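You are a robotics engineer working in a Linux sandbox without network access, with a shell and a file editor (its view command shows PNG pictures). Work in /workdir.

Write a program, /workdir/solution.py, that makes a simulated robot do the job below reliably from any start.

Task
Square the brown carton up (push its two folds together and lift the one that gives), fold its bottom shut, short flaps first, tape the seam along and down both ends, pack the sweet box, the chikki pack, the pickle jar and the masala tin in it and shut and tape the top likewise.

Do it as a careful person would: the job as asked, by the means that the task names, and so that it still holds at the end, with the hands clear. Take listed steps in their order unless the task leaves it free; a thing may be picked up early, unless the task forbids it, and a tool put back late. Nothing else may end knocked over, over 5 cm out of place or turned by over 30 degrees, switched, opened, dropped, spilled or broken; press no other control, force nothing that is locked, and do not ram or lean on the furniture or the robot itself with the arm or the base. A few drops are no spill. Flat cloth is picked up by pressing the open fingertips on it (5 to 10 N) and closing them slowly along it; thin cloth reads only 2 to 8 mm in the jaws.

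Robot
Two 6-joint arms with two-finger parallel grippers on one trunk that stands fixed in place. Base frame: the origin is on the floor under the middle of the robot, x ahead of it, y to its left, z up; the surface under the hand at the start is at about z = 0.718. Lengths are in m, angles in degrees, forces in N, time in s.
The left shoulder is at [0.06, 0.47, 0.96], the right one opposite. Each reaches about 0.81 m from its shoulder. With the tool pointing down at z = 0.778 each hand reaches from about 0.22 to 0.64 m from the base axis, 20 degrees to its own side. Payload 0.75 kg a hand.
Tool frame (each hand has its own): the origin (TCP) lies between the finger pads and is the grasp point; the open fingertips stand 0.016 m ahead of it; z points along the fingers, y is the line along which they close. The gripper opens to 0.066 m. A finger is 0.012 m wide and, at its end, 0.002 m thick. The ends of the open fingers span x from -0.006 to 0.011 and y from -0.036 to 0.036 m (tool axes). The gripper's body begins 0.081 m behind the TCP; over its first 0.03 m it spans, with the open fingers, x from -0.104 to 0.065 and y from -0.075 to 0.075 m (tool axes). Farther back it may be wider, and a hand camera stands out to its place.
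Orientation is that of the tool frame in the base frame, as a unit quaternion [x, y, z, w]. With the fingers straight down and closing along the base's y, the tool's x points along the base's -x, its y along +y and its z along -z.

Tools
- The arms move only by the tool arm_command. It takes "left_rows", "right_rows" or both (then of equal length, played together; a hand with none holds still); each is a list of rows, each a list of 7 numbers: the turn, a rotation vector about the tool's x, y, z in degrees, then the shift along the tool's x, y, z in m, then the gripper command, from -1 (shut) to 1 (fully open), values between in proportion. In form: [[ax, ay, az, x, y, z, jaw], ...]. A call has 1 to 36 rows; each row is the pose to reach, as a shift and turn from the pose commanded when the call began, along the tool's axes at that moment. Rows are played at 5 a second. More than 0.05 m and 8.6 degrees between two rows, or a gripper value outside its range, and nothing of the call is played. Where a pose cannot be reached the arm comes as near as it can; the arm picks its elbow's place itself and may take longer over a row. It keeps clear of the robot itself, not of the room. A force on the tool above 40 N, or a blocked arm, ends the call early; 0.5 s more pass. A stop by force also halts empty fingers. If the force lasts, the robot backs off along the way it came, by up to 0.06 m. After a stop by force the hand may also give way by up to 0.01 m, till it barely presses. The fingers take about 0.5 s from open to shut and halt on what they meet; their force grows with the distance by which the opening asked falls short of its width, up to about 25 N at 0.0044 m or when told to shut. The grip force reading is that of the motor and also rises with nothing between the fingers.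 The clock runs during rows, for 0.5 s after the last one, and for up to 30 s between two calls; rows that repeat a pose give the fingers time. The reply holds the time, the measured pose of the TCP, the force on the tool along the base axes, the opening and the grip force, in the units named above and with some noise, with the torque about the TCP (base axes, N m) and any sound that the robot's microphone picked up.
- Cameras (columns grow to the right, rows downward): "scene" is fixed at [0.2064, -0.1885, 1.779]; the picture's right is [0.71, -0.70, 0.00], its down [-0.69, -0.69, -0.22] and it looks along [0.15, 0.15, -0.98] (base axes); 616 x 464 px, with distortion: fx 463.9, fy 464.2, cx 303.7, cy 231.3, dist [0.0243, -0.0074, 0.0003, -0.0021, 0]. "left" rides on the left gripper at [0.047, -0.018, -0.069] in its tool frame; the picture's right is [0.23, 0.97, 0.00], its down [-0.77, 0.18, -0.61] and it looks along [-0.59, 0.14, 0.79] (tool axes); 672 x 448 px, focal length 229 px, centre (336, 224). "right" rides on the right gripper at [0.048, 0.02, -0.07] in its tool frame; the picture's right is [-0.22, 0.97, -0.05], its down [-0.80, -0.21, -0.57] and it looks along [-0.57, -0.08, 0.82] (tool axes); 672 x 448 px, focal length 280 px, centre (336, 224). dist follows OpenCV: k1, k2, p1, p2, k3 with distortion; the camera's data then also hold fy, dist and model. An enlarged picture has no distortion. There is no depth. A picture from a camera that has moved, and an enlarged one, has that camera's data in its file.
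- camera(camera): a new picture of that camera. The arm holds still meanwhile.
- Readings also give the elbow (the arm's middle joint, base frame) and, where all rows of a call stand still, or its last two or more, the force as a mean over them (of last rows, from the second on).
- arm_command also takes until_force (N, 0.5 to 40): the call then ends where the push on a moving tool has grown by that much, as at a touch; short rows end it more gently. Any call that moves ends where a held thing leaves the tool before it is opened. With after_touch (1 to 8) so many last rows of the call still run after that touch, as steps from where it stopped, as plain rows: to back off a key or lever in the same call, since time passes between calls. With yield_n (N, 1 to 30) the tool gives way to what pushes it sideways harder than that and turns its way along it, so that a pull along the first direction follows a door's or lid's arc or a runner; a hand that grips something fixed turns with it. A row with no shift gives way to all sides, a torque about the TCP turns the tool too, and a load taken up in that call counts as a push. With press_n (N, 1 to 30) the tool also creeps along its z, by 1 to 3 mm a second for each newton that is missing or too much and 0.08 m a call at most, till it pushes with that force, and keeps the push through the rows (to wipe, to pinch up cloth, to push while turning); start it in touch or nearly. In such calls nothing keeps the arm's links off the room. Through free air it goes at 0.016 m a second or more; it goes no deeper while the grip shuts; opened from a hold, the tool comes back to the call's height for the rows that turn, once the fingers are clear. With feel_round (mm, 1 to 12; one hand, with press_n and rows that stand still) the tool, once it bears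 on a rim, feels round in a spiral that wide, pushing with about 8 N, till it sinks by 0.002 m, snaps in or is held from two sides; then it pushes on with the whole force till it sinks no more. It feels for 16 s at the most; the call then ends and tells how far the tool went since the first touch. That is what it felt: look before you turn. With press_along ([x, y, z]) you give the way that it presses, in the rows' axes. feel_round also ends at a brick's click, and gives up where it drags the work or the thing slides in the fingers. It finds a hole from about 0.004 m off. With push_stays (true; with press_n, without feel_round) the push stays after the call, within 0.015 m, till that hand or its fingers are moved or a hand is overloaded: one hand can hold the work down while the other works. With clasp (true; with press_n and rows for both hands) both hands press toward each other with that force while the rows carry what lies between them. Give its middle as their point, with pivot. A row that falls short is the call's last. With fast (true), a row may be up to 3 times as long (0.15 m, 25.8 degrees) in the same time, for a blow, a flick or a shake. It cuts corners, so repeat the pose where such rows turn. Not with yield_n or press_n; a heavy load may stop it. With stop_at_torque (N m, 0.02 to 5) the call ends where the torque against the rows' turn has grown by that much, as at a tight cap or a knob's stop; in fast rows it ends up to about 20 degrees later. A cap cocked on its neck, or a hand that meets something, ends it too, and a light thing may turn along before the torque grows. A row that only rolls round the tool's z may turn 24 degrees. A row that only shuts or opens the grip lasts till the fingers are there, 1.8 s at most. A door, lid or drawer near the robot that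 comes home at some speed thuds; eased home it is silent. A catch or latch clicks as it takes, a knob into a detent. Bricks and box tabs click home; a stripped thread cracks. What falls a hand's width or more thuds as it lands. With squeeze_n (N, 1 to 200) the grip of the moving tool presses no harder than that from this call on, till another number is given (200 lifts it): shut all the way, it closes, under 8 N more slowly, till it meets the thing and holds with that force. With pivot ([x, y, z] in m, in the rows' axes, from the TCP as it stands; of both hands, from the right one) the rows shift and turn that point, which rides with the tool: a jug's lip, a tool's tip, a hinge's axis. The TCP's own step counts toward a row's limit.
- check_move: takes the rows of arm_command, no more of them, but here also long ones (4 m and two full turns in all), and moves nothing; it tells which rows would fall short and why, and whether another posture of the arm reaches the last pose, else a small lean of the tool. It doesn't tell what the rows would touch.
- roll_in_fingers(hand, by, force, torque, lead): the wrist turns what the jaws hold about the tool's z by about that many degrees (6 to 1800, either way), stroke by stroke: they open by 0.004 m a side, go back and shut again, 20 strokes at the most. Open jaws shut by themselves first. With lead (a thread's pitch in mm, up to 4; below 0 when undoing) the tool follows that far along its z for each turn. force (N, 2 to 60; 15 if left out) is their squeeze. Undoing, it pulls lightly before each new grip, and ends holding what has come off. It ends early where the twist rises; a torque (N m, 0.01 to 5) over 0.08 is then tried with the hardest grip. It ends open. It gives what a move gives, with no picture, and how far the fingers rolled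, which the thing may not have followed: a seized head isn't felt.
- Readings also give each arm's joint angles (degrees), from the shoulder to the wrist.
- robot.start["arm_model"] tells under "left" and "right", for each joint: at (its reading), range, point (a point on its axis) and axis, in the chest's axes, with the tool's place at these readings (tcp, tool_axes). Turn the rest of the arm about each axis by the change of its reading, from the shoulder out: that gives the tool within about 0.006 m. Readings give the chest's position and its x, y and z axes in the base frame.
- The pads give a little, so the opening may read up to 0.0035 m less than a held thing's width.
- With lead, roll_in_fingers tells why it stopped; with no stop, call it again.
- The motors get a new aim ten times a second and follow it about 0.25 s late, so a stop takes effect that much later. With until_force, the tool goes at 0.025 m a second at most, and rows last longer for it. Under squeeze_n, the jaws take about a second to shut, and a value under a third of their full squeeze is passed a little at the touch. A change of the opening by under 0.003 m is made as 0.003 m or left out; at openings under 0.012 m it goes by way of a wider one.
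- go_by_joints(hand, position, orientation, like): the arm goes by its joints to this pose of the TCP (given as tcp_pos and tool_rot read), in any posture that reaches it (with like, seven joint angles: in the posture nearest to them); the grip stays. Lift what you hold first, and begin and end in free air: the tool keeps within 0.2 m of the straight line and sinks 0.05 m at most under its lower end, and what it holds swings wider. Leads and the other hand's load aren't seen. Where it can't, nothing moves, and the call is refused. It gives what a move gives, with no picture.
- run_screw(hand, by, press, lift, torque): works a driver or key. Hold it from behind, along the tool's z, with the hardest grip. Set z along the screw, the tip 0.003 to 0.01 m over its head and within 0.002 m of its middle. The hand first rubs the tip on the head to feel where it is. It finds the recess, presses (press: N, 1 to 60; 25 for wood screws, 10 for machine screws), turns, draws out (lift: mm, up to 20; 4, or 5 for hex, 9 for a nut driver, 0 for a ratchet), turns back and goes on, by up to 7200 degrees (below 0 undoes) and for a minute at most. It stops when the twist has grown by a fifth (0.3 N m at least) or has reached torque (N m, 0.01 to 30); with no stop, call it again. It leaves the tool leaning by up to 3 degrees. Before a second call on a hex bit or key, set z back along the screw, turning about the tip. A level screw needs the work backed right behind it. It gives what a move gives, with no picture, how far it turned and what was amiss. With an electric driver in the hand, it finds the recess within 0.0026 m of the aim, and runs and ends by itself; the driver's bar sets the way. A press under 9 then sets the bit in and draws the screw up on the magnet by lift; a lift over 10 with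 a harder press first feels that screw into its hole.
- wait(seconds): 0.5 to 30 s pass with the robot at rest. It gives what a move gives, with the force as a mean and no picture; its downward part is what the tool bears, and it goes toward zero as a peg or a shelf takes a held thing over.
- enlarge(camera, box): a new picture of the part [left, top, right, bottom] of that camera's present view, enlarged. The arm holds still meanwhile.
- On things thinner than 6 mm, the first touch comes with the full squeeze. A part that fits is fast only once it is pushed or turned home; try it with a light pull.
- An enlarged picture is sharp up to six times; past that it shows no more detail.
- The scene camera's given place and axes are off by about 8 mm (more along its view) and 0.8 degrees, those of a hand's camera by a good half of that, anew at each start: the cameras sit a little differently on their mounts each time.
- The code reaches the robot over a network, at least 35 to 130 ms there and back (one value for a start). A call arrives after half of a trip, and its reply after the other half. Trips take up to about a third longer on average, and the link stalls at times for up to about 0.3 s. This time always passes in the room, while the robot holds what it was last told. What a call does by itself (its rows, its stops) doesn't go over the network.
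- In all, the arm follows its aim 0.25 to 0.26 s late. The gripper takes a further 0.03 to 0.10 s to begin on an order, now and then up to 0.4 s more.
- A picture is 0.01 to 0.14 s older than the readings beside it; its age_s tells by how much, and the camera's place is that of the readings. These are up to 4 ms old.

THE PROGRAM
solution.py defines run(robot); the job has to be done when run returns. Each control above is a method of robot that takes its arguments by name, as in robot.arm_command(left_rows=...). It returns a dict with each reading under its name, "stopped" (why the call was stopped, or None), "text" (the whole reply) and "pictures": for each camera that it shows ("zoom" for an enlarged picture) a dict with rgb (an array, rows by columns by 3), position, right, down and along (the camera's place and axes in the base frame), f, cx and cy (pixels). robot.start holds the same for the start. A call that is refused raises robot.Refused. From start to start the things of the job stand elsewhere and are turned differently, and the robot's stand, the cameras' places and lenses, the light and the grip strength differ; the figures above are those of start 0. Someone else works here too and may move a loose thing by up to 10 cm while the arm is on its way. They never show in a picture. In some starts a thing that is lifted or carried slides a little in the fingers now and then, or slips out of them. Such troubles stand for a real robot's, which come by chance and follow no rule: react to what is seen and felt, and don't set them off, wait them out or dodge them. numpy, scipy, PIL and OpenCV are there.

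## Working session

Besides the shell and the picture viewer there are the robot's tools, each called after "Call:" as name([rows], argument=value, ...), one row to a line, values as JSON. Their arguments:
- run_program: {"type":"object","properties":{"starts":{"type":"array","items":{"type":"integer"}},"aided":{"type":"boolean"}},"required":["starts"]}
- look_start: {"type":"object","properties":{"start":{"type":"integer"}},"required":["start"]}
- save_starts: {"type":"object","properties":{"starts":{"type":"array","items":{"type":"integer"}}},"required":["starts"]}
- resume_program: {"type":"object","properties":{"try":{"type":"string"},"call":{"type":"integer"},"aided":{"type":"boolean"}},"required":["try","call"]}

Start 0 reads:
time_s: 0.0
left_tcp_pos: [0.3911, 0.1473, 0.9696]
left_tool_rot: [0.0, 1.0, 0.005, -0.005]
left_wrist_force: [-0.3, -0.1, 0.5]
left_ft_torque: [0.0, -0.01, 0.03]
left_grip_width: 0.0661
left_grasp_force: 0.0
left_joint angles: [44.3, 22.3, 0.0, 76.4, 0.0, 82.2, 44.3]
left_elbow: [0.1811, 0.3518, 1.215]
right_tcp_pos: [0.2741, -0.0946, 1.0584]
right_tool_rot: [-0.001, 1.0, -0.006, -0.003]
right_wrist_force: [-1.0, -1.1, -1.5]
right_ft_torque: [0.0, -0.04, 0.03]
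right_grip_width: 0.0661
right_grasp_force: 0.1
right_joint angles: [60.3, 15.1, 0.0, 70.2, 0.0, 95.4, 60.2]
right_elbow: [0.1269, -0.3521, 1.2339]
chest position: [-0.0, 0.0001, 0.9601]
chest axes: [[1.0, 0.0003, 0.0], [-0.0003, 1.0, 0.0], [0.0, 0.0, 1.0]]
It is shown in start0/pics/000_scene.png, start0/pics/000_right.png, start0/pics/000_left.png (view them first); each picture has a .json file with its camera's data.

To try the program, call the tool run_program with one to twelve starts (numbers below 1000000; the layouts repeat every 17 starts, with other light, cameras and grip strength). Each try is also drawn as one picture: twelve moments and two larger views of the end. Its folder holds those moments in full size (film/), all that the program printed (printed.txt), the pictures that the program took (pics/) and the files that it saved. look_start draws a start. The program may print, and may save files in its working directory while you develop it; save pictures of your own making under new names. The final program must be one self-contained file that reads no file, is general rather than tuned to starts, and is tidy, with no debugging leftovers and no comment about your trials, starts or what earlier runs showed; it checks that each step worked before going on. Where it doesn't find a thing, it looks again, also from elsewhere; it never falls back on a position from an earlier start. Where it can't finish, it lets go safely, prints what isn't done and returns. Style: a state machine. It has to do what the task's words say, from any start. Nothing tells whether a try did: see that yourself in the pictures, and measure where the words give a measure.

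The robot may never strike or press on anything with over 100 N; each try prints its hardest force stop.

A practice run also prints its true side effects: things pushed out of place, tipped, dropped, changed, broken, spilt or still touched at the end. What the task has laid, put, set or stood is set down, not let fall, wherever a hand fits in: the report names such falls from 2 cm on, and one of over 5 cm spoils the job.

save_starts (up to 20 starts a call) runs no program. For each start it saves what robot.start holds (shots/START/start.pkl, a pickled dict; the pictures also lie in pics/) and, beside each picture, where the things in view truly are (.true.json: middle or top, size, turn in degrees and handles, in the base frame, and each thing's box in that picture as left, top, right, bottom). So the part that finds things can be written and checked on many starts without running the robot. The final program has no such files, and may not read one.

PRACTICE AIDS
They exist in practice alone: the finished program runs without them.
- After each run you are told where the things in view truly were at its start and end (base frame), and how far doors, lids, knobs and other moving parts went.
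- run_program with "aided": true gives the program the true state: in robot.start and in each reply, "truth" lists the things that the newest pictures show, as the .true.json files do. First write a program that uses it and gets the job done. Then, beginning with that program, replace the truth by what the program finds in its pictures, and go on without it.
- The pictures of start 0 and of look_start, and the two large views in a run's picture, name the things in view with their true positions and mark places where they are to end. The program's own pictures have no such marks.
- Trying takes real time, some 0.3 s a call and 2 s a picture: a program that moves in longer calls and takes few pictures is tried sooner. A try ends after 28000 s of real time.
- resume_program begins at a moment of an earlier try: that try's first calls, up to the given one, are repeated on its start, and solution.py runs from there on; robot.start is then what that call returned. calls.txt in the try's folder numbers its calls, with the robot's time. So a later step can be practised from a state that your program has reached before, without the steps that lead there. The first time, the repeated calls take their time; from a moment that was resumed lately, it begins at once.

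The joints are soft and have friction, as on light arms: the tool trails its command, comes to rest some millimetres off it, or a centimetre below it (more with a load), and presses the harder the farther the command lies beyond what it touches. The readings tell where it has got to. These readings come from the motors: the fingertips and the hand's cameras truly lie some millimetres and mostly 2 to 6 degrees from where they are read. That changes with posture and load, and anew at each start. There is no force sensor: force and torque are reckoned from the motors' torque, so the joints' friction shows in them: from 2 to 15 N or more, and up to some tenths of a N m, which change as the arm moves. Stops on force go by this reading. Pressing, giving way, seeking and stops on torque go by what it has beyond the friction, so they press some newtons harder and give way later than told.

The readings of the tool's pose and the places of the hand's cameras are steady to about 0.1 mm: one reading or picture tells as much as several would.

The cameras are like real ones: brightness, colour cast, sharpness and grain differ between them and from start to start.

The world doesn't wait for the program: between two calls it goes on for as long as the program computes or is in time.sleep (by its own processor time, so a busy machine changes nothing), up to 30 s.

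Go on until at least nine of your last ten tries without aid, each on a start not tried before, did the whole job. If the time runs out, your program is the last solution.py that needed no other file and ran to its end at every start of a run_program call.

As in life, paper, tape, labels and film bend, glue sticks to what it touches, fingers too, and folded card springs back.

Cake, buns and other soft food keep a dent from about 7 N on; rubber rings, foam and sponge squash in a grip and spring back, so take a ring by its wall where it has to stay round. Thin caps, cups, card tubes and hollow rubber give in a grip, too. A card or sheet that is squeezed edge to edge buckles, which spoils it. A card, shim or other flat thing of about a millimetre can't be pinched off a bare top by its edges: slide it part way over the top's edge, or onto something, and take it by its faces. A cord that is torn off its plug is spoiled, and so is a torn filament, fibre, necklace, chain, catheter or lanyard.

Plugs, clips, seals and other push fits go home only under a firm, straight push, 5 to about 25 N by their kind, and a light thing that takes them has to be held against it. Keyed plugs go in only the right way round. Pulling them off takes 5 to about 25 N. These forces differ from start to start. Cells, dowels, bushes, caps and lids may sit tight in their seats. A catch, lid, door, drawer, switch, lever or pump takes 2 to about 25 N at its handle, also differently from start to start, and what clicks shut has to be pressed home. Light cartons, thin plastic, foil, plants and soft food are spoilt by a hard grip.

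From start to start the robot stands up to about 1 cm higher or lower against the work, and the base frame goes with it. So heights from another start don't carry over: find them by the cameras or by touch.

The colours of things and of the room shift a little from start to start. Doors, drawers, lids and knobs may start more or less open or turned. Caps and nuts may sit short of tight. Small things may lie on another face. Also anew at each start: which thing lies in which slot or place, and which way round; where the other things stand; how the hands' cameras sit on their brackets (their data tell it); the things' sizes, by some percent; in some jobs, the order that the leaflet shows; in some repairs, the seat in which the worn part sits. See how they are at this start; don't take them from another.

```bash
cd /workdir && ls -laR . | head -50 && cat start0/pics/*.json; nproc; free -g; python3 --version
```

```text
.:
total 16
drwxr-xr-x  4 agent agent 4096 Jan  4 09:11 .
drwxr-xr-x 22 root  root  4096 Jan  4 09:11 ..
drwxr-xr-x  2 agent agent 4096 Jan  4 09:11 pics
drwxr-xr-x  3 agent agent 4096 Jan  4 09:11 start0

./pics:
total 8
drwxr-xr-x 2 agent agent 4096 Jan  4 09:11 .
drwxr-xr-x 4 agent agent 4096 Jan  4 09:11 ..

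./start0:
total 12
drwxr-xr-x 3 agent agent 4096 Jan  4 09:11 .
drwxr-xr-x 4 agent agent 4096 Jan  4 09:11 ..
drwxr-xr-x 2 agent agent 4096 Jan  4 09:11 pics

./start0/pics:
total 1272
drwxr-xr-x 2 agent agent   4096 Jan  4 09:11 .
drwxr-xr-x 3 agent agent   4096 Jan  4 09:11 ..
-rw-r--r-- 1 agent agent    194 Jan  1  1970 000_left.json
-rw-r--r-- 1 agent agent 414368 Jan  1  1970 000_left.png
-rw-r--r-- 1 agent agent    199 Jan  1  1970 000_right.json
-rw-r--r-- 1 agent agent 425659 Jan  1  1970 000_right.png
-rw-r--r-- 1 agent agent    277 Jan  1  1970 000_scene.json
-rw-r--r-- 1 agent agent 436627 Jan  1  1970 000_scene.png
{"position": [0.3434, 0.1286, 1.0382], "right": [-0.2305, 0.9729, 0.0166], "down": [0.778, 0.174, 0.6037], "along": [0.5844, 0.152, -0.797], "f": 229.4, "cx": 336.0, "cy": 224.0, "age_s": 0.039}{"position": [0.2258, -0.0754, 1.1269], "right": [0.216, 0.9756, 0.0408], "down": [0.7997, -0.2006, 0.5659], "along": [0.5602, -0.0896, -0.8235], "f": 280.5, "cx": 336.0, "cy": 224.0, "age_s": 0.018}{"position": [0.2064, -0.1885, 1.779], "right": [0.7115, -0.7027, 0.0], "down": [-0.6861, -0.6947, -0.2159], "along": [0.1517, 0.1536, -0.9764], "f": 463.9, "cx": 303.7, "cy": 231.3, "fy": 464.2, "dist": [0.0243, -0.0074, 0.0003, -0.0021, 0], "model": "radial", "age_s": 0.048}2
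               total        used        free      shared  buff/cache   available
Mem:               3           0           3           0           0           3
Swap:              0           0           0
Python 3.13.15
```

View /workdir/start0/pics/000_scene.png

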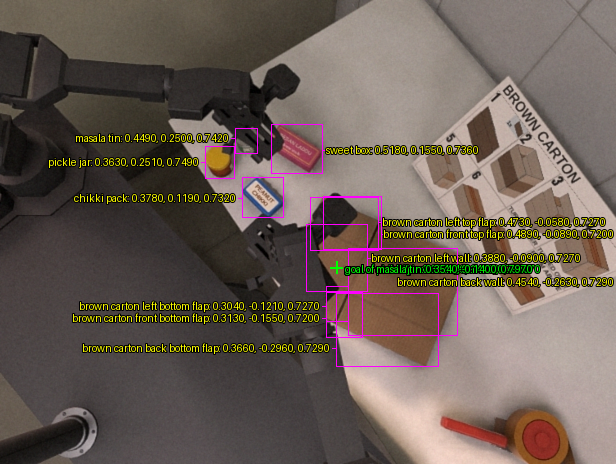

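View /workdir/start0/pics/000_right.png

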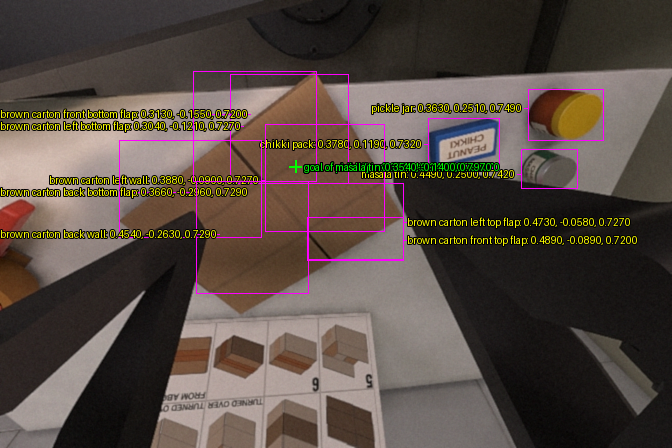

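View /workdir/start0/pics/000_left.png

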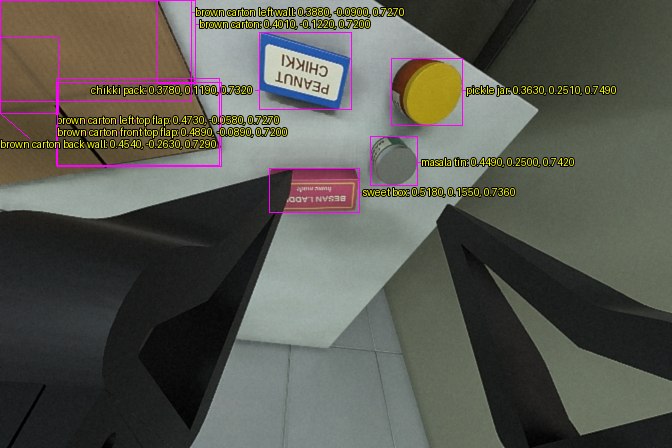

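Call:
save_starts(starts=[0,1,2,3,4,5,6,7,8,9,10,11,12,13,14,15,16])

```text
shots/0: start.pkl, pics/000_scene.true.json, pics/000_right.true.json, pics/000_left.true.json
shots/1: start.pkl, pics/000_scene.true.json, pics/000_right.true.json, pics/000_left.true.json
shots/2: start.pkl, pics/000_scene.true.json, pics/000_right.true.json, pics/000_left.true.json
shots/3: start.pkl, pics/000_scene.true.json, pics/000_right.true.json, pics/000_left.true.json
shots/4: start.pkl, pics/000_scene.true.json, pics/000_right.true.json, pics/000_left.true.json
shots/5: start.pkl, pics/000_scene.true.json, pics/000_right.true.json, pics/000_left.true.json
shots/6: start.pkl, pics/000_scene.true.json, pics/000_right.true.json, pics/000_left.true.json
shots/7: start.pkl, pics/000_scene.true.json, pics/000_right.true.json, pics/000_left.true.json
shots/8: start.pkl, pics/000_scene.true.json, pics/000_right.true.json, pics/000_left.true.json
shots/9: start.pkl, pics/000_scene.true.json, pics/000_right.true.json, pics/000_left.true.json
shots/10: start.pkl, pics/000_scene.true.json, pics/000_right.true.json, pics/000_left.true.json
shots/11: start.pkl, pics/000_scene.true.json, pics/000_right.true.json, pics/000_left.true.json
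shots/12: start.pkl, pics/000_scene.true.json, pics/000_right.true.json, pics/000_left.true.json
shots/13: start.pkl, pics/000_scene.true.json, pics/000_right.true.json, pics/000_left.true.json
shots/14: start.pkl, pics/000_scene.true.json, pics/000_right.true.json, pics/000_left.true.json
shots/15: start.pkl, pics/000_scene.true.json, pics/000_right.true.json, pics/000_left.true.json
shots/16: start.pkl, pics/000_scene.true.json, pics/000_right.true.json, pics/000_left.true.json
```

Call:
look_start(start=0)

```text
time_s: 0.0
left_tcp_pos: [0.3911, 0.1473, 0.9696]
left_tool_rot: [0.0, 1.0, 0.005, -0.005]
left_wrist_force: [-0.3, -0.1, 0.5]
left_ft_torque: [0.0, -0.01, 0.03]
left_grip_width: 0.0661
left_grasp_force: 0.0
left_joint angles: [44.3, 22.3, 0.0, 76.4, 0.0, 82.2, 44.3]
left_elbow: [0.1811, 0.3518, 1.215]
right_tcp_pos: [0.2741, -0.0946, 1.0584]
right_tool_rot: [-0.001, 1.0, -0.006, -0.003]
right_wrist_force: [-1.0, -1.1, -1.5]
right_ft_torque: [0.0, -0.04, 0.03]
right_grip_width: 0.0661
right_grasp_force: 0.1
right_joint angles: [60.3, 15.1, 0.0, 70.2, 0.0, 95.4, 60.2]
right_elbow: [0.1269, -0.3521, 1.2339]
chest position: [-0.0, 0.0001, 0.9601]
chest axes: [[1.0, 0.0003, 0.0], [-0.0003, 1.0, 0.0], [0.0, 0.0, 1.0]]
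pictures: runs/002_start0/pics/000_scene.png, runs/002_start0/pics/000_right.png, runs/002_start0/pics/000_left.png
```

```bash
cd /workdir && ls -R shots/0 runs; python3 -c "
import json
d=json.load(open('shots/0/pics/000_scene.true.json'))
print(type(d))
for x in (d if isinstance(d,list) else d.items()): print(x)
"; python3 -c "
import pickle
d=pickle.load(open('shots/0/start.pkl','rb'))
for k,v in d.items():
    if k=='pictures':
        for c,p in v.items(): print(c,{a:(b if a!='rgb' else b.shape) for a,b in p.items()})
    else: print(k,v)
"; pip list 2>/dev/null
```

```text
runs:
002_start0

runs/002_start0:
pics

runs/002_start0/pics:
000_left.json
000_left.png
000_right.json
000_right.png
000_scene.json
000_scene.png

shots/0:
pics
start.pkl

shots/0/pics:
000_left.json
000_left.png
000_left.true.json
000_right.json
000_right.png
000_right.true.json
000_scene.json
000_scene.png
000_scene.true.json
<class 'dict'>
('time_s', 0.0)
('things', [{'name': 'brown carton', 'centre': [0.401, -0.122, 0.72], 'size': [0.22, 0.111, 0.004], 'yaw': -69.0, 'tilt': 0, 'foot_top_z': [0.718, 0.722]}, {'name': 'sweet box', 'centre': [0.518, 0.155, 0.736], 'size': [0.123, 0.053, 0.036], 'yaw': -78.0, 'tilt': 0, 'foot_top_z': [0.718, 0.754], 'box': [271, 124, 322, 173]}, {'name': 'brown carton inside', 'top': [0.354, -0.14, 0.797], 'size': [0.208, 0.138], 'yaw': -69.0}, {'name': 'chikki pack', 'centre': [0.378, 0.119, 0.732], 'size': [0.089, 0.05, 0.028], 'yaw': -90.0, 'tilt': 0, 'foot_top_z': [0.718, 0.746], 'box': [242, 177, 283, 217]}, {'name': 'pickle jar', 'centre': [0.363, 0.251, 0.749], 'size': [0.058, 0.058, 0.061], 'yaw': 76.0, 'tilt': 0, 'foot_top_z': [0.718, 0.78], 'box': [205, 146, 234, 178]}, {'name': 'masala tin', 'centre': [0.449, 0.25, 0.742], 'size': [0.052, 0.052, 0.047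], 'yaw': -1.0, 'tilt': 0, 'foot_top_z': [0.718, 0.766], 'box': [235, 128, 257, 153]}, {'name': 'brown carton left top flap', 'centre': [0.473, -0.058, 0.727], 'handles': [[0.501, -0.048, 0.727]], 'moves': 'turns', 'axis': [-0.35, 0.94, -0.03], 'pivot': [0.437, -0.071, 0.727], 'now': 0.0, 'shut_open': [90.0, 0.0], 'box': [310, 197, 378, 250]}, {'name': 'brown carton left bottom flap', 'centre': [0.304, -0.121, 0.727], 'handles': [[0.285, -0.154, 0.727]], 'moves': 'turns', 'axis': [0.35, -0.94, 0.03], 'pivot': [0.34, -0.108, 0.727], 'now': 0.0, 'shut_open': [90.0, 0.0], 'box': [326, 286, 348, 321]}, {'name': 'brown carton left wall', 'centre': [0.388, -0.09, 0.727], 'moves': 'turns', 'axis': [-0.94, -0.35, 0.0], 'pivot': [0.415, -0.16, 0.727], 'now': 2.0, 'shut_open': [90.0, 0.0], 'box': [306, 224, 367, 291]}, {'name': 'brown carton front bottom flap', 'centre': [0.313, -0.155, 0.72], 'handles': [[0.273, -0.133, 0.72]], 'moves': 'turns', 'axis': [-0.35, 0.94, 0.0], 'pivot': [0.349, -0.142, 0.72], 'now': 0.0, 'shut_open': [90.0, 0.0], 'box': [326, 292, 362, 337]}, {'name': 'brown carton front top flap', 'centre': [0.489, -0.089, 0.72], 'handles': [[0.517, -0.079, 0.72]], 'moves': 'turns', 'axis': [0.35, -0.94, 0.0], 'pivot': [0.453, -0.103, 0.72], 'now': 0.0, 'shut_open': [90.0, 0.0], 'box': [323, 196, 381, 249]}, {'name': 'brown carton back bottom flap', 'centre': [0.366, -0.296, 0.729], 'handles': [[0.35, -0.34, 0.729]], 'moves': 'turns', 'axis': [0.35, -0.94, 0.0], 'pivot': [0.401, -0.282, 0.729], 'now': 0.0, 'shut_open': [90.0, 0.0], 'box': [336, 293, 438, 366]}, {'name': 'brown carton back wall', 'centre': [0.454, -0.263, 0.729], 'moves': 'turns', 'axis': [-0.94, -0.35, 0.0], 'pivot': [0.492, -0.366, 0.727], 'now': 178.0, 'shut_open': [90.0, 0.0], 'box': [348, 248, 457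, 335]}])
stopped None
text time_s: 0.0
left_tcp_pos: [0.3911, 0.1473, 0.9696]
left_tool_rot: [0.0, 1.0, 0.005, -0.005]
left_wrist_force: [-0.3, -0.1, 0.5]
left_ft_torque: [0.0, -0.01, 0.03]
left_grip_width: 0.0661
left_grasp_force: 0.0
left_joint angles: [44.3, 22.3, 0.0, 76.4, 0.0, 82.2, 44.3]
left_elbow: [0.1811, 0.3518, 1.215]
right_tcp_pos: [0.2741, -0.0946, 1.0584]
right_tool_rot: [-0.001, 1.0, -0.006, -0.003]
right_wrist_force: [-1.0, -1.1, -1.5]
right_ft_torque: [0.0, -0.04, 0.03]
right_grip_width: 0.0661
right_grasp_force: 0.1
right_joint angles: [60.3, 15.1, 0.0, 70.2, 0.0, 95.4, 60.2]
right_elbow: [0.1269, -0.3521, 1.2339]
chest position: [-0.0, 0.0001, 0.9601]
chest axes: [[1.0, 0.0003, 0.0], [-0.0003, 1.0, 0.0], [0.0, 0.0, 1.0]]
time_s 0.0
left_tcp_pos [0.3911, 0.1473, 0.9696]
left_tool_rot [0.0, 1.0, 0.005, -0.005]
left_wrist_force [-0.3, -0.1, 0.5]
left_ft_torque [0.0, -0.01, 0.03]
left_grip_width 0.0661
left_grasp_force 0.0
left_joint angles [44.3, 22.3, 0.0, 76.4, 0.0, 82.2, 44.3]
left_elbow [0.1811, 0.3518, 1.215]
right_tcp_pos [0.2741, -0.0946, 1.0584]
right_tool_rot [-0.001, 1.0, -0.006, -0.003]
right_wrist_force [-1.0, -1.1, -1.5]
right_ft_torque [0.0, -0.04, 0.03]
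right_grip_width 0.0661
right_grasp_force 0.1
right_joint angles [60.3, 15.1, 0.0, 70.2, 0.0, 95.4, 60.2]
right_elbow [0.1269, -0.3521, 1.2339]
chest position [-0.0, 0.0001, 0.9601]
chest axes [[1.0, 0.0003, 0.0], [-0.0003, 1.0, 0.0], [0.0, 0.0, 1.0]]
scene {'position': array([ 0.2064, -0.1885,  1.779 ]), 'right': array([ 0.7115, -0.7027,  0.    ]), 'down': array([-0.6861, -0.6947, -0.2159]), 'along': array([ 0.1517,  0.1536, -0.9764]), 'f': 463.9, 'cx': 303.7, 'cy': 231.3, 'fy': 464.2, 'dist': array([ 0.0243, -0.0074,  0.0003, -0.0021,  0.    ]), 'model': 'radial', 'age_s': 0.048, 'rgb': (464, 616, 3)}
right {'position': array([ 0.2258, -0.0754,  1.1269]), 'right': array([0.216 , 0.9756, 0.0408]), 'down': array([ 0.7997, -0.2006,  0.5659]), 'along': array([ 0.5602, -0.0896, -0.8235]), 'f': 280.5, 'cx': 336.0, 'cy': 224.0, 'age_s': 0.018, 'rgb': (448, 672, 3)}
left {'position': array([0.3434, 0.1286, 1.0382]), 'right': array([-0.2305,  0.9729,  0.0166]), 'down': array([0.778 , 0.174 , 0.6037]), 'along': array([ 0.5844,  0.152 , -0.797 ]), 'f': 229.4, 'cx': 336.0, 'cy': 224.0, 'age_s': 0.039, 'rgb': (448, 672, 3)}
arm_model {'left': {'at': [44.29, 22.3, 0.0, 76.4, -0.01, 82.21, 44.27], 'range': [[-175.0, 175.0], [-104.0, 70.0], [0.0, 0.0], [2.0, 178.0], [-175.0, 175.0], [-105.0, 126.0], [-175.0, 175.0]], 'point': [[0.06, 0.47, -0.0481], [0.06, 0.47, 0.0], [0.06, 0.47, 0.0], [0.1809, 0.352, 0.255], [0.3225, 0.214, 0.2247], [0.3932, 0.145, 0.2096], [0.392, 0.1461, 0.1048]], 'axis': [[0.0, 0.0, -1.0], [0.6982, 0.7159, 0.0], [0.0, 0.0, 0.0], [0.6982, 0.7159, 0.0], [-0.7076, 0.6902, 0.1513], [0.6983, 0.7158, 0.0001], [0.0113, -0.0112, 0.9999]], 'slides': [False, False, False, False, False, False, False], 'tcp': [0.391, 0.1472, 0.0098], 'tool_axes': [[-0.9999, -0.0005, 0.0105],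 [-0.0003, 0.9999, 0.0112], [-0.0105, 0.0112, -0.9999]]}, 'right': {'at': [60.3, 15.13, 0.0, 70.22, 0.03, 95.42, 60.15], 'range': [[-175.0, 175.0], [-104.0, 70.0], [0.0, 0.0], [2.0, 178.0], [-175.0, 175.0], [-105.0, 126.0], [-175.0, 175.0]], 'point': [[0.06, -0.47, -0.048], [0.06, -0.47, 0.0], [0.06, -0.47, 0.0], [0.1273, -0.352, 0.2741], [0.2261, -0.1789, 0.2903], [0.2754, -0.0923, 0.2984], [0.2747, -0.0935, 0.1936]], 'axis': [[0.0, 0.0, 1.0], [-0.8686, 0.4955, 0.0], [0.0, 0.0, 0.0], [-0.8686, 0.4955, 0.0], [0.4938, 0.8658, 0.081], [-0.8686, 0.4954, 0.0005], [-0.0071, -0.0115, -0.9999]], 'slides': [False, False, False, False, False, False, False], 'tcp': [0.2741, -0.0946, 0.0986], 'tool_axes': [[-1.0, -0.0018, 0.0063], [-0.0018, 0.9999, -0.0115], [-0.0063, -0.0115, -0.9999]]}}
```

View /workdir/shots/0/pics/000_scene.png

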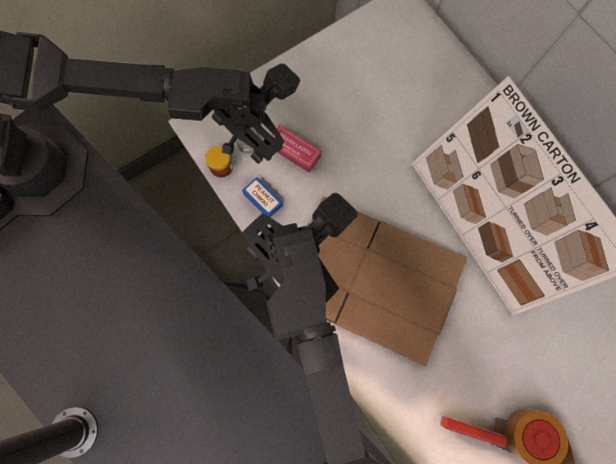

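```bash
cd /workdir && mkdir -p tmp && python3 -c "
from PIL import Image
for k,rng in enumerate([range(0,6),range(6,12),range(12,17)]):
    M=Image.new('RGB',(616*3,464*2))
    for i,s in enumerate(rng):
        M.paste(Image.open(f'shots/{s}/pics/000_scene.png'),((i%3)*616,(i//3)*464))
    M.save(f'tmp/m{k}.png')
"; python3 - <<'E'
import json
for s in range(17):
    T={}
    for c in ['scene','left','right']:
        for t in json.load(open(f'/workdir/shots/{s}/pics/000_{c}.true.json'))['things']:
            T[t['name']]=t
    print(s, [ (n, T[n].get('centre',T[n].get('top')),T[n]['size'],T[n]['yaw']) for n in T if 'size' in T[n]])
E
python3 -c "import mujoco" ; python3 -c "import cv2,scipy,numpy;print(cv2.__version__,scipy.__version__,numpy.__version__)"; python3 -c "import matplotlib"; which gcc g++
```

```text
0 [('brown carton', [0.401, -0.122, 0.72], [0.22, 0.111, 0.004], -69.0), ('sweet box', [0.518, 0.155, 0.736], [0.123, 0.053, 0.036], -78.0), ('brown carton inside', [0.354, -0.14, 0.797], [0.208, 0.138], -69.0), ('chikki pack', [0.378, 0.119, 0.732], [0.089, 0.05, 0.028], -90.0), ('pickle jar', [0.363, 0.251, 0.749], [0.058, 0.058, 0.061], 76.0), ('masala tin', [0.449, 0.25, 0.742], [0.052, 0.052, 0.047], -1.0)]
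1 [('brown carton', [0.385, -0.137, 0.714], [0.22, 0.111, 0.004], -73.0), ('sweet box', [0.473, 0.232, 0.731], [0.13, 0.056, 0.037], -130.0), ('brown carton inside', [0.337, -0.151, 0.791], [0.208, 0.138], -73.0), ('chikki pack', [0.352, 0.102, 0.726], [0.09, 0.05, 0.027], 86.0), ('pickle jar', [0.338, 0.236, 0.741], [0.054, 0.054, 0.057], 166.0), ('masala tin', [0.51, 0.071, 0.734], [0.049, 0.049, 0.043], -53.0), ('red tape gun', [0.523, -0.462, 0.742], [0.307, 0.125, 0.058], 29.0)]
2 [('brown carton', [0.467, -0.07, 0.713], [0.22, 0.111, 0.004], -84.0), ('sweet box', [0.398, 0.142, 0.728], [0.113, 0.049, 0.034], 170.0), ('brown carton inside', [0.418, -0.075, 0.79], [0.208, 0.138], -84.0), ('chikki pack', [0.403, 0.253, 0.725], [0.084, 0.046, 0.027], 167.0), ('pickle jar', [0.271, 0.347, 0.74], [0.055, 0.055, 0.058], 69.0), ('masala tin', [0.287, 0.13, 0.734], [0.051, 0.051, 0.045], -77.0), ('red tape gun', [0.501, -0.437, 0.74], [0.307, 0.125, 0.058], 9.0)]
3 [('brown carton', [0.3, -0.236, 0.719], [0.22, 0.111, 0.004], -107.0), ('sweet box', [0.39, 0.087, 0.735], [0.114, 0.049, 0.034], 22.0), ('brown carton inside', [0.253, -0.221, 0.796], [0.208, 0.138], -107.0), ('chikki pack', [0.502, 0.004, 0.73], [0.084, 0.047, 0.026], -170.0), ('pickle jar', [0.365, 0.273, 0.746], [0.055, 0.055, 0.058], 153.0), ('masala tin', [0.415, -0.011, 0.741], [0.054, 0.054, 0.046], 92.0), ('red tape gun', [0.34, -0.58, 0.746], [0.307, 0.125, 0.058], 1.0), ('leaflet', [0.7, -0.212, 0.85], [0.42, 0.193, 0.265], -100.0)]
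4 [('brown carton', [0.377, -0.106, 0.727], [0.22, 0.111, 0.004], -77.0), ('sweet box', [0.362, 0.311, 0.744], [0.124, 0.054, 0.036], 5.0), ('brown carton inside', [0.329, -0.117, 0.804], [0.208, 0.138], -77.0), ('chikki pack', [0.6, 0.039, 0.74], [0.089, 0.049, 0.029], -174.0), ('pickle jar', [0.492, 0.088, 0.753], [0.052, 0.052, 0.055], -27.0), ('masala tin', [0.369, 0.166, 0.748], [0.053, 0.053, 0.045], 18.0), ('red tape gun', [0.398, -0.477, 0.755], [0.307, 0.125, 0.058], 2.0)]
5 [('brown carton', [0.377, -0.126, 0.717], [0.22, 0.111, 0.004], -77.0), ('sweet box', [0.444, 0.126, 0.733], [0.127, 0.055, 0.036], 107.0), ('brown carton inside', [0.329, -0.137, 0.793], [0.208, 0.138], -77.0), ('chikki pack', [0.574, 0.098, 0.729], [0.085, 0.047, 0.029], 116.0), ('pickle jar', [0.302, 0.115, 0.745], [0.056, 0.056, 0.06], 120.0), ('masala tin', [0.286, 0.281, 0.737], [0.05, 0.05, 0.044], -172.0), ('red tape gun', [0.583, -0.428, 0.744], [0.307, 0.125, 0.058], 55.0)]
6 [('brown carton', [0.367, -0.234, 0.715], [0.22, 0.111, 0.004], -87.0), ('sweet box', [0.343, 0.214, 0.732], [0.116, 0.05, 0.037], 165.0), ('brown carton inside', [0.317, -0.236, 0.792], [0.208, 0.138], -87.0), ('chikki pack', [0.452, -0.001, 0.729], [0.087, 0.048, 0.03], -155.0), ('pickle jar', [0.335, 0.06, 0.744], [0.057, 0.057, 0.06], 174.0), ('masala tin', [0.316, -0.046, 0.738], [0.056, 0.056, 0.048], 146.0), ('leaflet', [0.686, -0.353, 0.846], [0.42, 0.193, 0.265], -100.0), ('red tape gun', [0.32, -0.668, 0.742], [0.307, 0.125, 0.058], 67.0)]
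7 [('brown carton', [0.349, -0.116, 0.714], [0.22, 0.111, 0.004], -117.0), ('sweet box', [0.434, 0.293, 0.729], [0.112, 0.049, 0.034], -114.0), ('brown carton inside', [0.305, -0.093, 0.791], [0.208, 0.138], -117.0), ('chikki pack', [0.531, 0.052, 0.727], [0.09, 0.05, 0.03], 132.0), ('pickle jar', [0.368, 0.134, 0.74], [0.054, 0.054, 0.057], -144.0), ('masala tin', [0.331, 0.326, 0.734], [0.054, 0.054, 0.044], -161.0), ('leaflet', [0.694, -0.318, 0.845], [0.42, 0.193, 0.265], -93.0)]
8 [('sweet box', [0.403, 0.234, 0.741], [0.111, 0.048, 0.038], -42.0), ('brown carton inside', [0.441, -0.178, 0.801], [0.208, 0.138], -106.0), ('chikki pack', [0.501, 0.071, 0.736], [0.093, 0.052, 0.027], -10.0), ('pickle jar', [0.513, -0.029, 0.753], [0.057, 0.057, 0.061], -113.0), ('masala tin', [0.311, 0.059, 0.744], [0.055, 0.055, 0.044], -114.0), ('red tape gun', [0.487, -0.589, 0.751], [0.307, 0.125, 0.058], -1.0), ('leaflet', [0.78, -0.219, 0.855], [0.42, 0.193, 0.265], -104.0)]
9 [('brown carton', [0.404, -0.128, 0.723], [0.22, 0.111, 0.004], -53.0), ('sweet box', [0.448, 0.233, 0.741], [0.119, 0.052, 0.038], 128.0), ('brown carton inside', [0.364, -0.158, 0.8], [0.208, 0.138], -53.0), ('chikki pack', [0.581, 0.071, 0.737], [0.084, 0.047, 0.03], -64.0), ('pickle jar', [0.313, 0.077, 0.748], [0.05, 0.05, 0.053], 162.0), ('masala tin', [0.342, 0.239, 0.746], [0.049, 0.049, 0.048], -35.0), ('red tape gun', [0.356, -0.467, 0.751], [0.307, 0.125, 0.058], -58.0), ('leaflet', [0.768, -0.317, 0.854], [0.42, 0.193, 0.265], -102.0)]
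10 [('sweet box', [0.659, 0.233, 0.744], [0.119, 0.052, 0.036], 91.0), ('brown carton inside', [0.474, -0.138, 0.804], [0.208, 0.138], -139.0), ('chikki pack', [0.377, 0.261, 0.74], [0.096, 0.053, 0.03], -86.0), ('pickle jar', [0.558, 0.279, 0.754], [0.054, 0.054, 0.057], -74.0), ('masala tin', [0.445, 0.036, 0.747], [0.052, 0.052, 0.044], -119.0)]
11 [('sweet box', [0.388, 0.322, 0.746], [0.121, 0.052, 0.038], 62.0), ('brown carton inside', [0.296, -0.011, 0.805], [0.208, 0.138], -89.0), ('chikki pack', [0.499, 0.245, 0.741], [0.083, 0.046, 0.029], 127.0), ('pickle jar', [0.375, 0.133, 0.756], [0.057, 0.057, 0.06], -8.0), ('masala tin', [0.283, 0.173, 0.75], [0.05, 0.05, 0.048], -103.0)]
12 [('sweet box', [0.495, 0.121, 0.747], [0.123, 0.053, 0.035], 17.0), ('brown carton inside', [0.334, -0.133, 0.808], [0.208, 0.138], -38.0), ('chikki pack', [0.457, 0.24, 0.743], [0.084, 0.047, 0.028], 83.0), ('pickle jar', [0.375, 0.214, 0.759], [0.056, 0.056, 0.059], 87.0), ('masala tin', [0.323, 0.075, 0.754], [0.049, 0.049, 0.05], -172.0)]
13 [('brown carton', [0.452, -0.009, 0.727], [0.22, 0.111, 0.004], -82.0), ('sweet box', [0.499, 0.338, 0.744], [0.113, 0.049, 0.037], 19.0), ('brown carton inside', [0.403, -0.016, 0.804], [0.208, 0.138], -82.0), ('chikki pack', [0.317, 0.323, 0.74], [0.086, 0.048, 0.029], 97.0), ('pickle jar', [0.397, 0.206, 0.752], [0.051, 0.051, 0.054], -170.0), ('masala tin', [0.298, 0.195, 0.749], [0.055, 0.055, 0.048], -173.0)]
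14 [('brown carton', [0.339, -0.194, 0.722], [0.22, 0.111, 0.004], -103.0), ('sweet box', [0.593, 0.152, 0.739], [0.122, 0.053, 0.037], 66.0), ('brown carton inside', [0.29, -0.183, 0.799], [0.208, 0.138], -103.0), ('chikki pack', [0.435, 0.111, 0.734], [0.088, 0.049, 0.026], -143.0), ('pickle jar', [0.603, -0.162, 0.75], [0.055, 0.055, 0.058], 111.0), ('masala tin', [0.501, -0.078, 0.744], [0.048, 0.048, 0.046], 128.0), ('red tape gun', [0.422, -0.675, 0.75], [0.307, 0.125, 0.058], 60.0), ('leaflet', [0.815, -0.273, 0.853], [0.42, 0.193, 0.265], -92.0)]
15 [('brown carton', [0.335, -0.193, 0.727], [0.22, 0.111, 0.004], -95.0), ('sweet box', [0.401, 0.081, 0.744], [0.117, 0.051, 0.037], -108.0), ('brown carton inside', [0.286, -0.189, 0.804], [0.208, 0.138], -95.0), ('chikki pack', [0.55, 0.261, 0.74], [0.095, 0.053, 0.029], -111.0), ('pickle jar', [0.592, 0.032, 0.756], [0.058, 0.058, 0.061], 100.0), ('masala tin', [0.318, 0.06, 0.747], [0.052, 0.052, 0.043], 114.0)]
16 [('brown carton', [0.394, -0.093, 0.716], [0.22, 0.111, 0.004], -82.0), ('sweet box', [0.416, 0.066, 0.732], [0.123, 0.053, 0.034], -168.0), ('brown carton inside', [0.344, -0.1, 0.793], [0.208, 0.138], -82.0), ('chikki pack', [0.444, 0.218, 0.728], [0.095, 0.053, 0.027], -6.0), ('pickle jar', [0.286, 0.163, 0.744], [0.056, 0.056, 0.059], 24.0), ('masala tin', [0.553, 0.075, 0.737], [0.05, 0.05, 0.045], -136.0)]
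4.12.0 1.16.1 2.3.5Traceback (most recent call last):
  File "<string>", line 1, in <module>
    import matplotlib
ModuleNotFoundError: No module named 'matplotlib'
which: no gcc in (/usr/local/sbin:/usr/local/bin:/usr/sbin:/usr/bin:/sbin:/bin)
which: no g++ in (/usr/local/sbin:/usr/local/bin:/usr/sbin:/usr/bin:/sbin:/bin)
```

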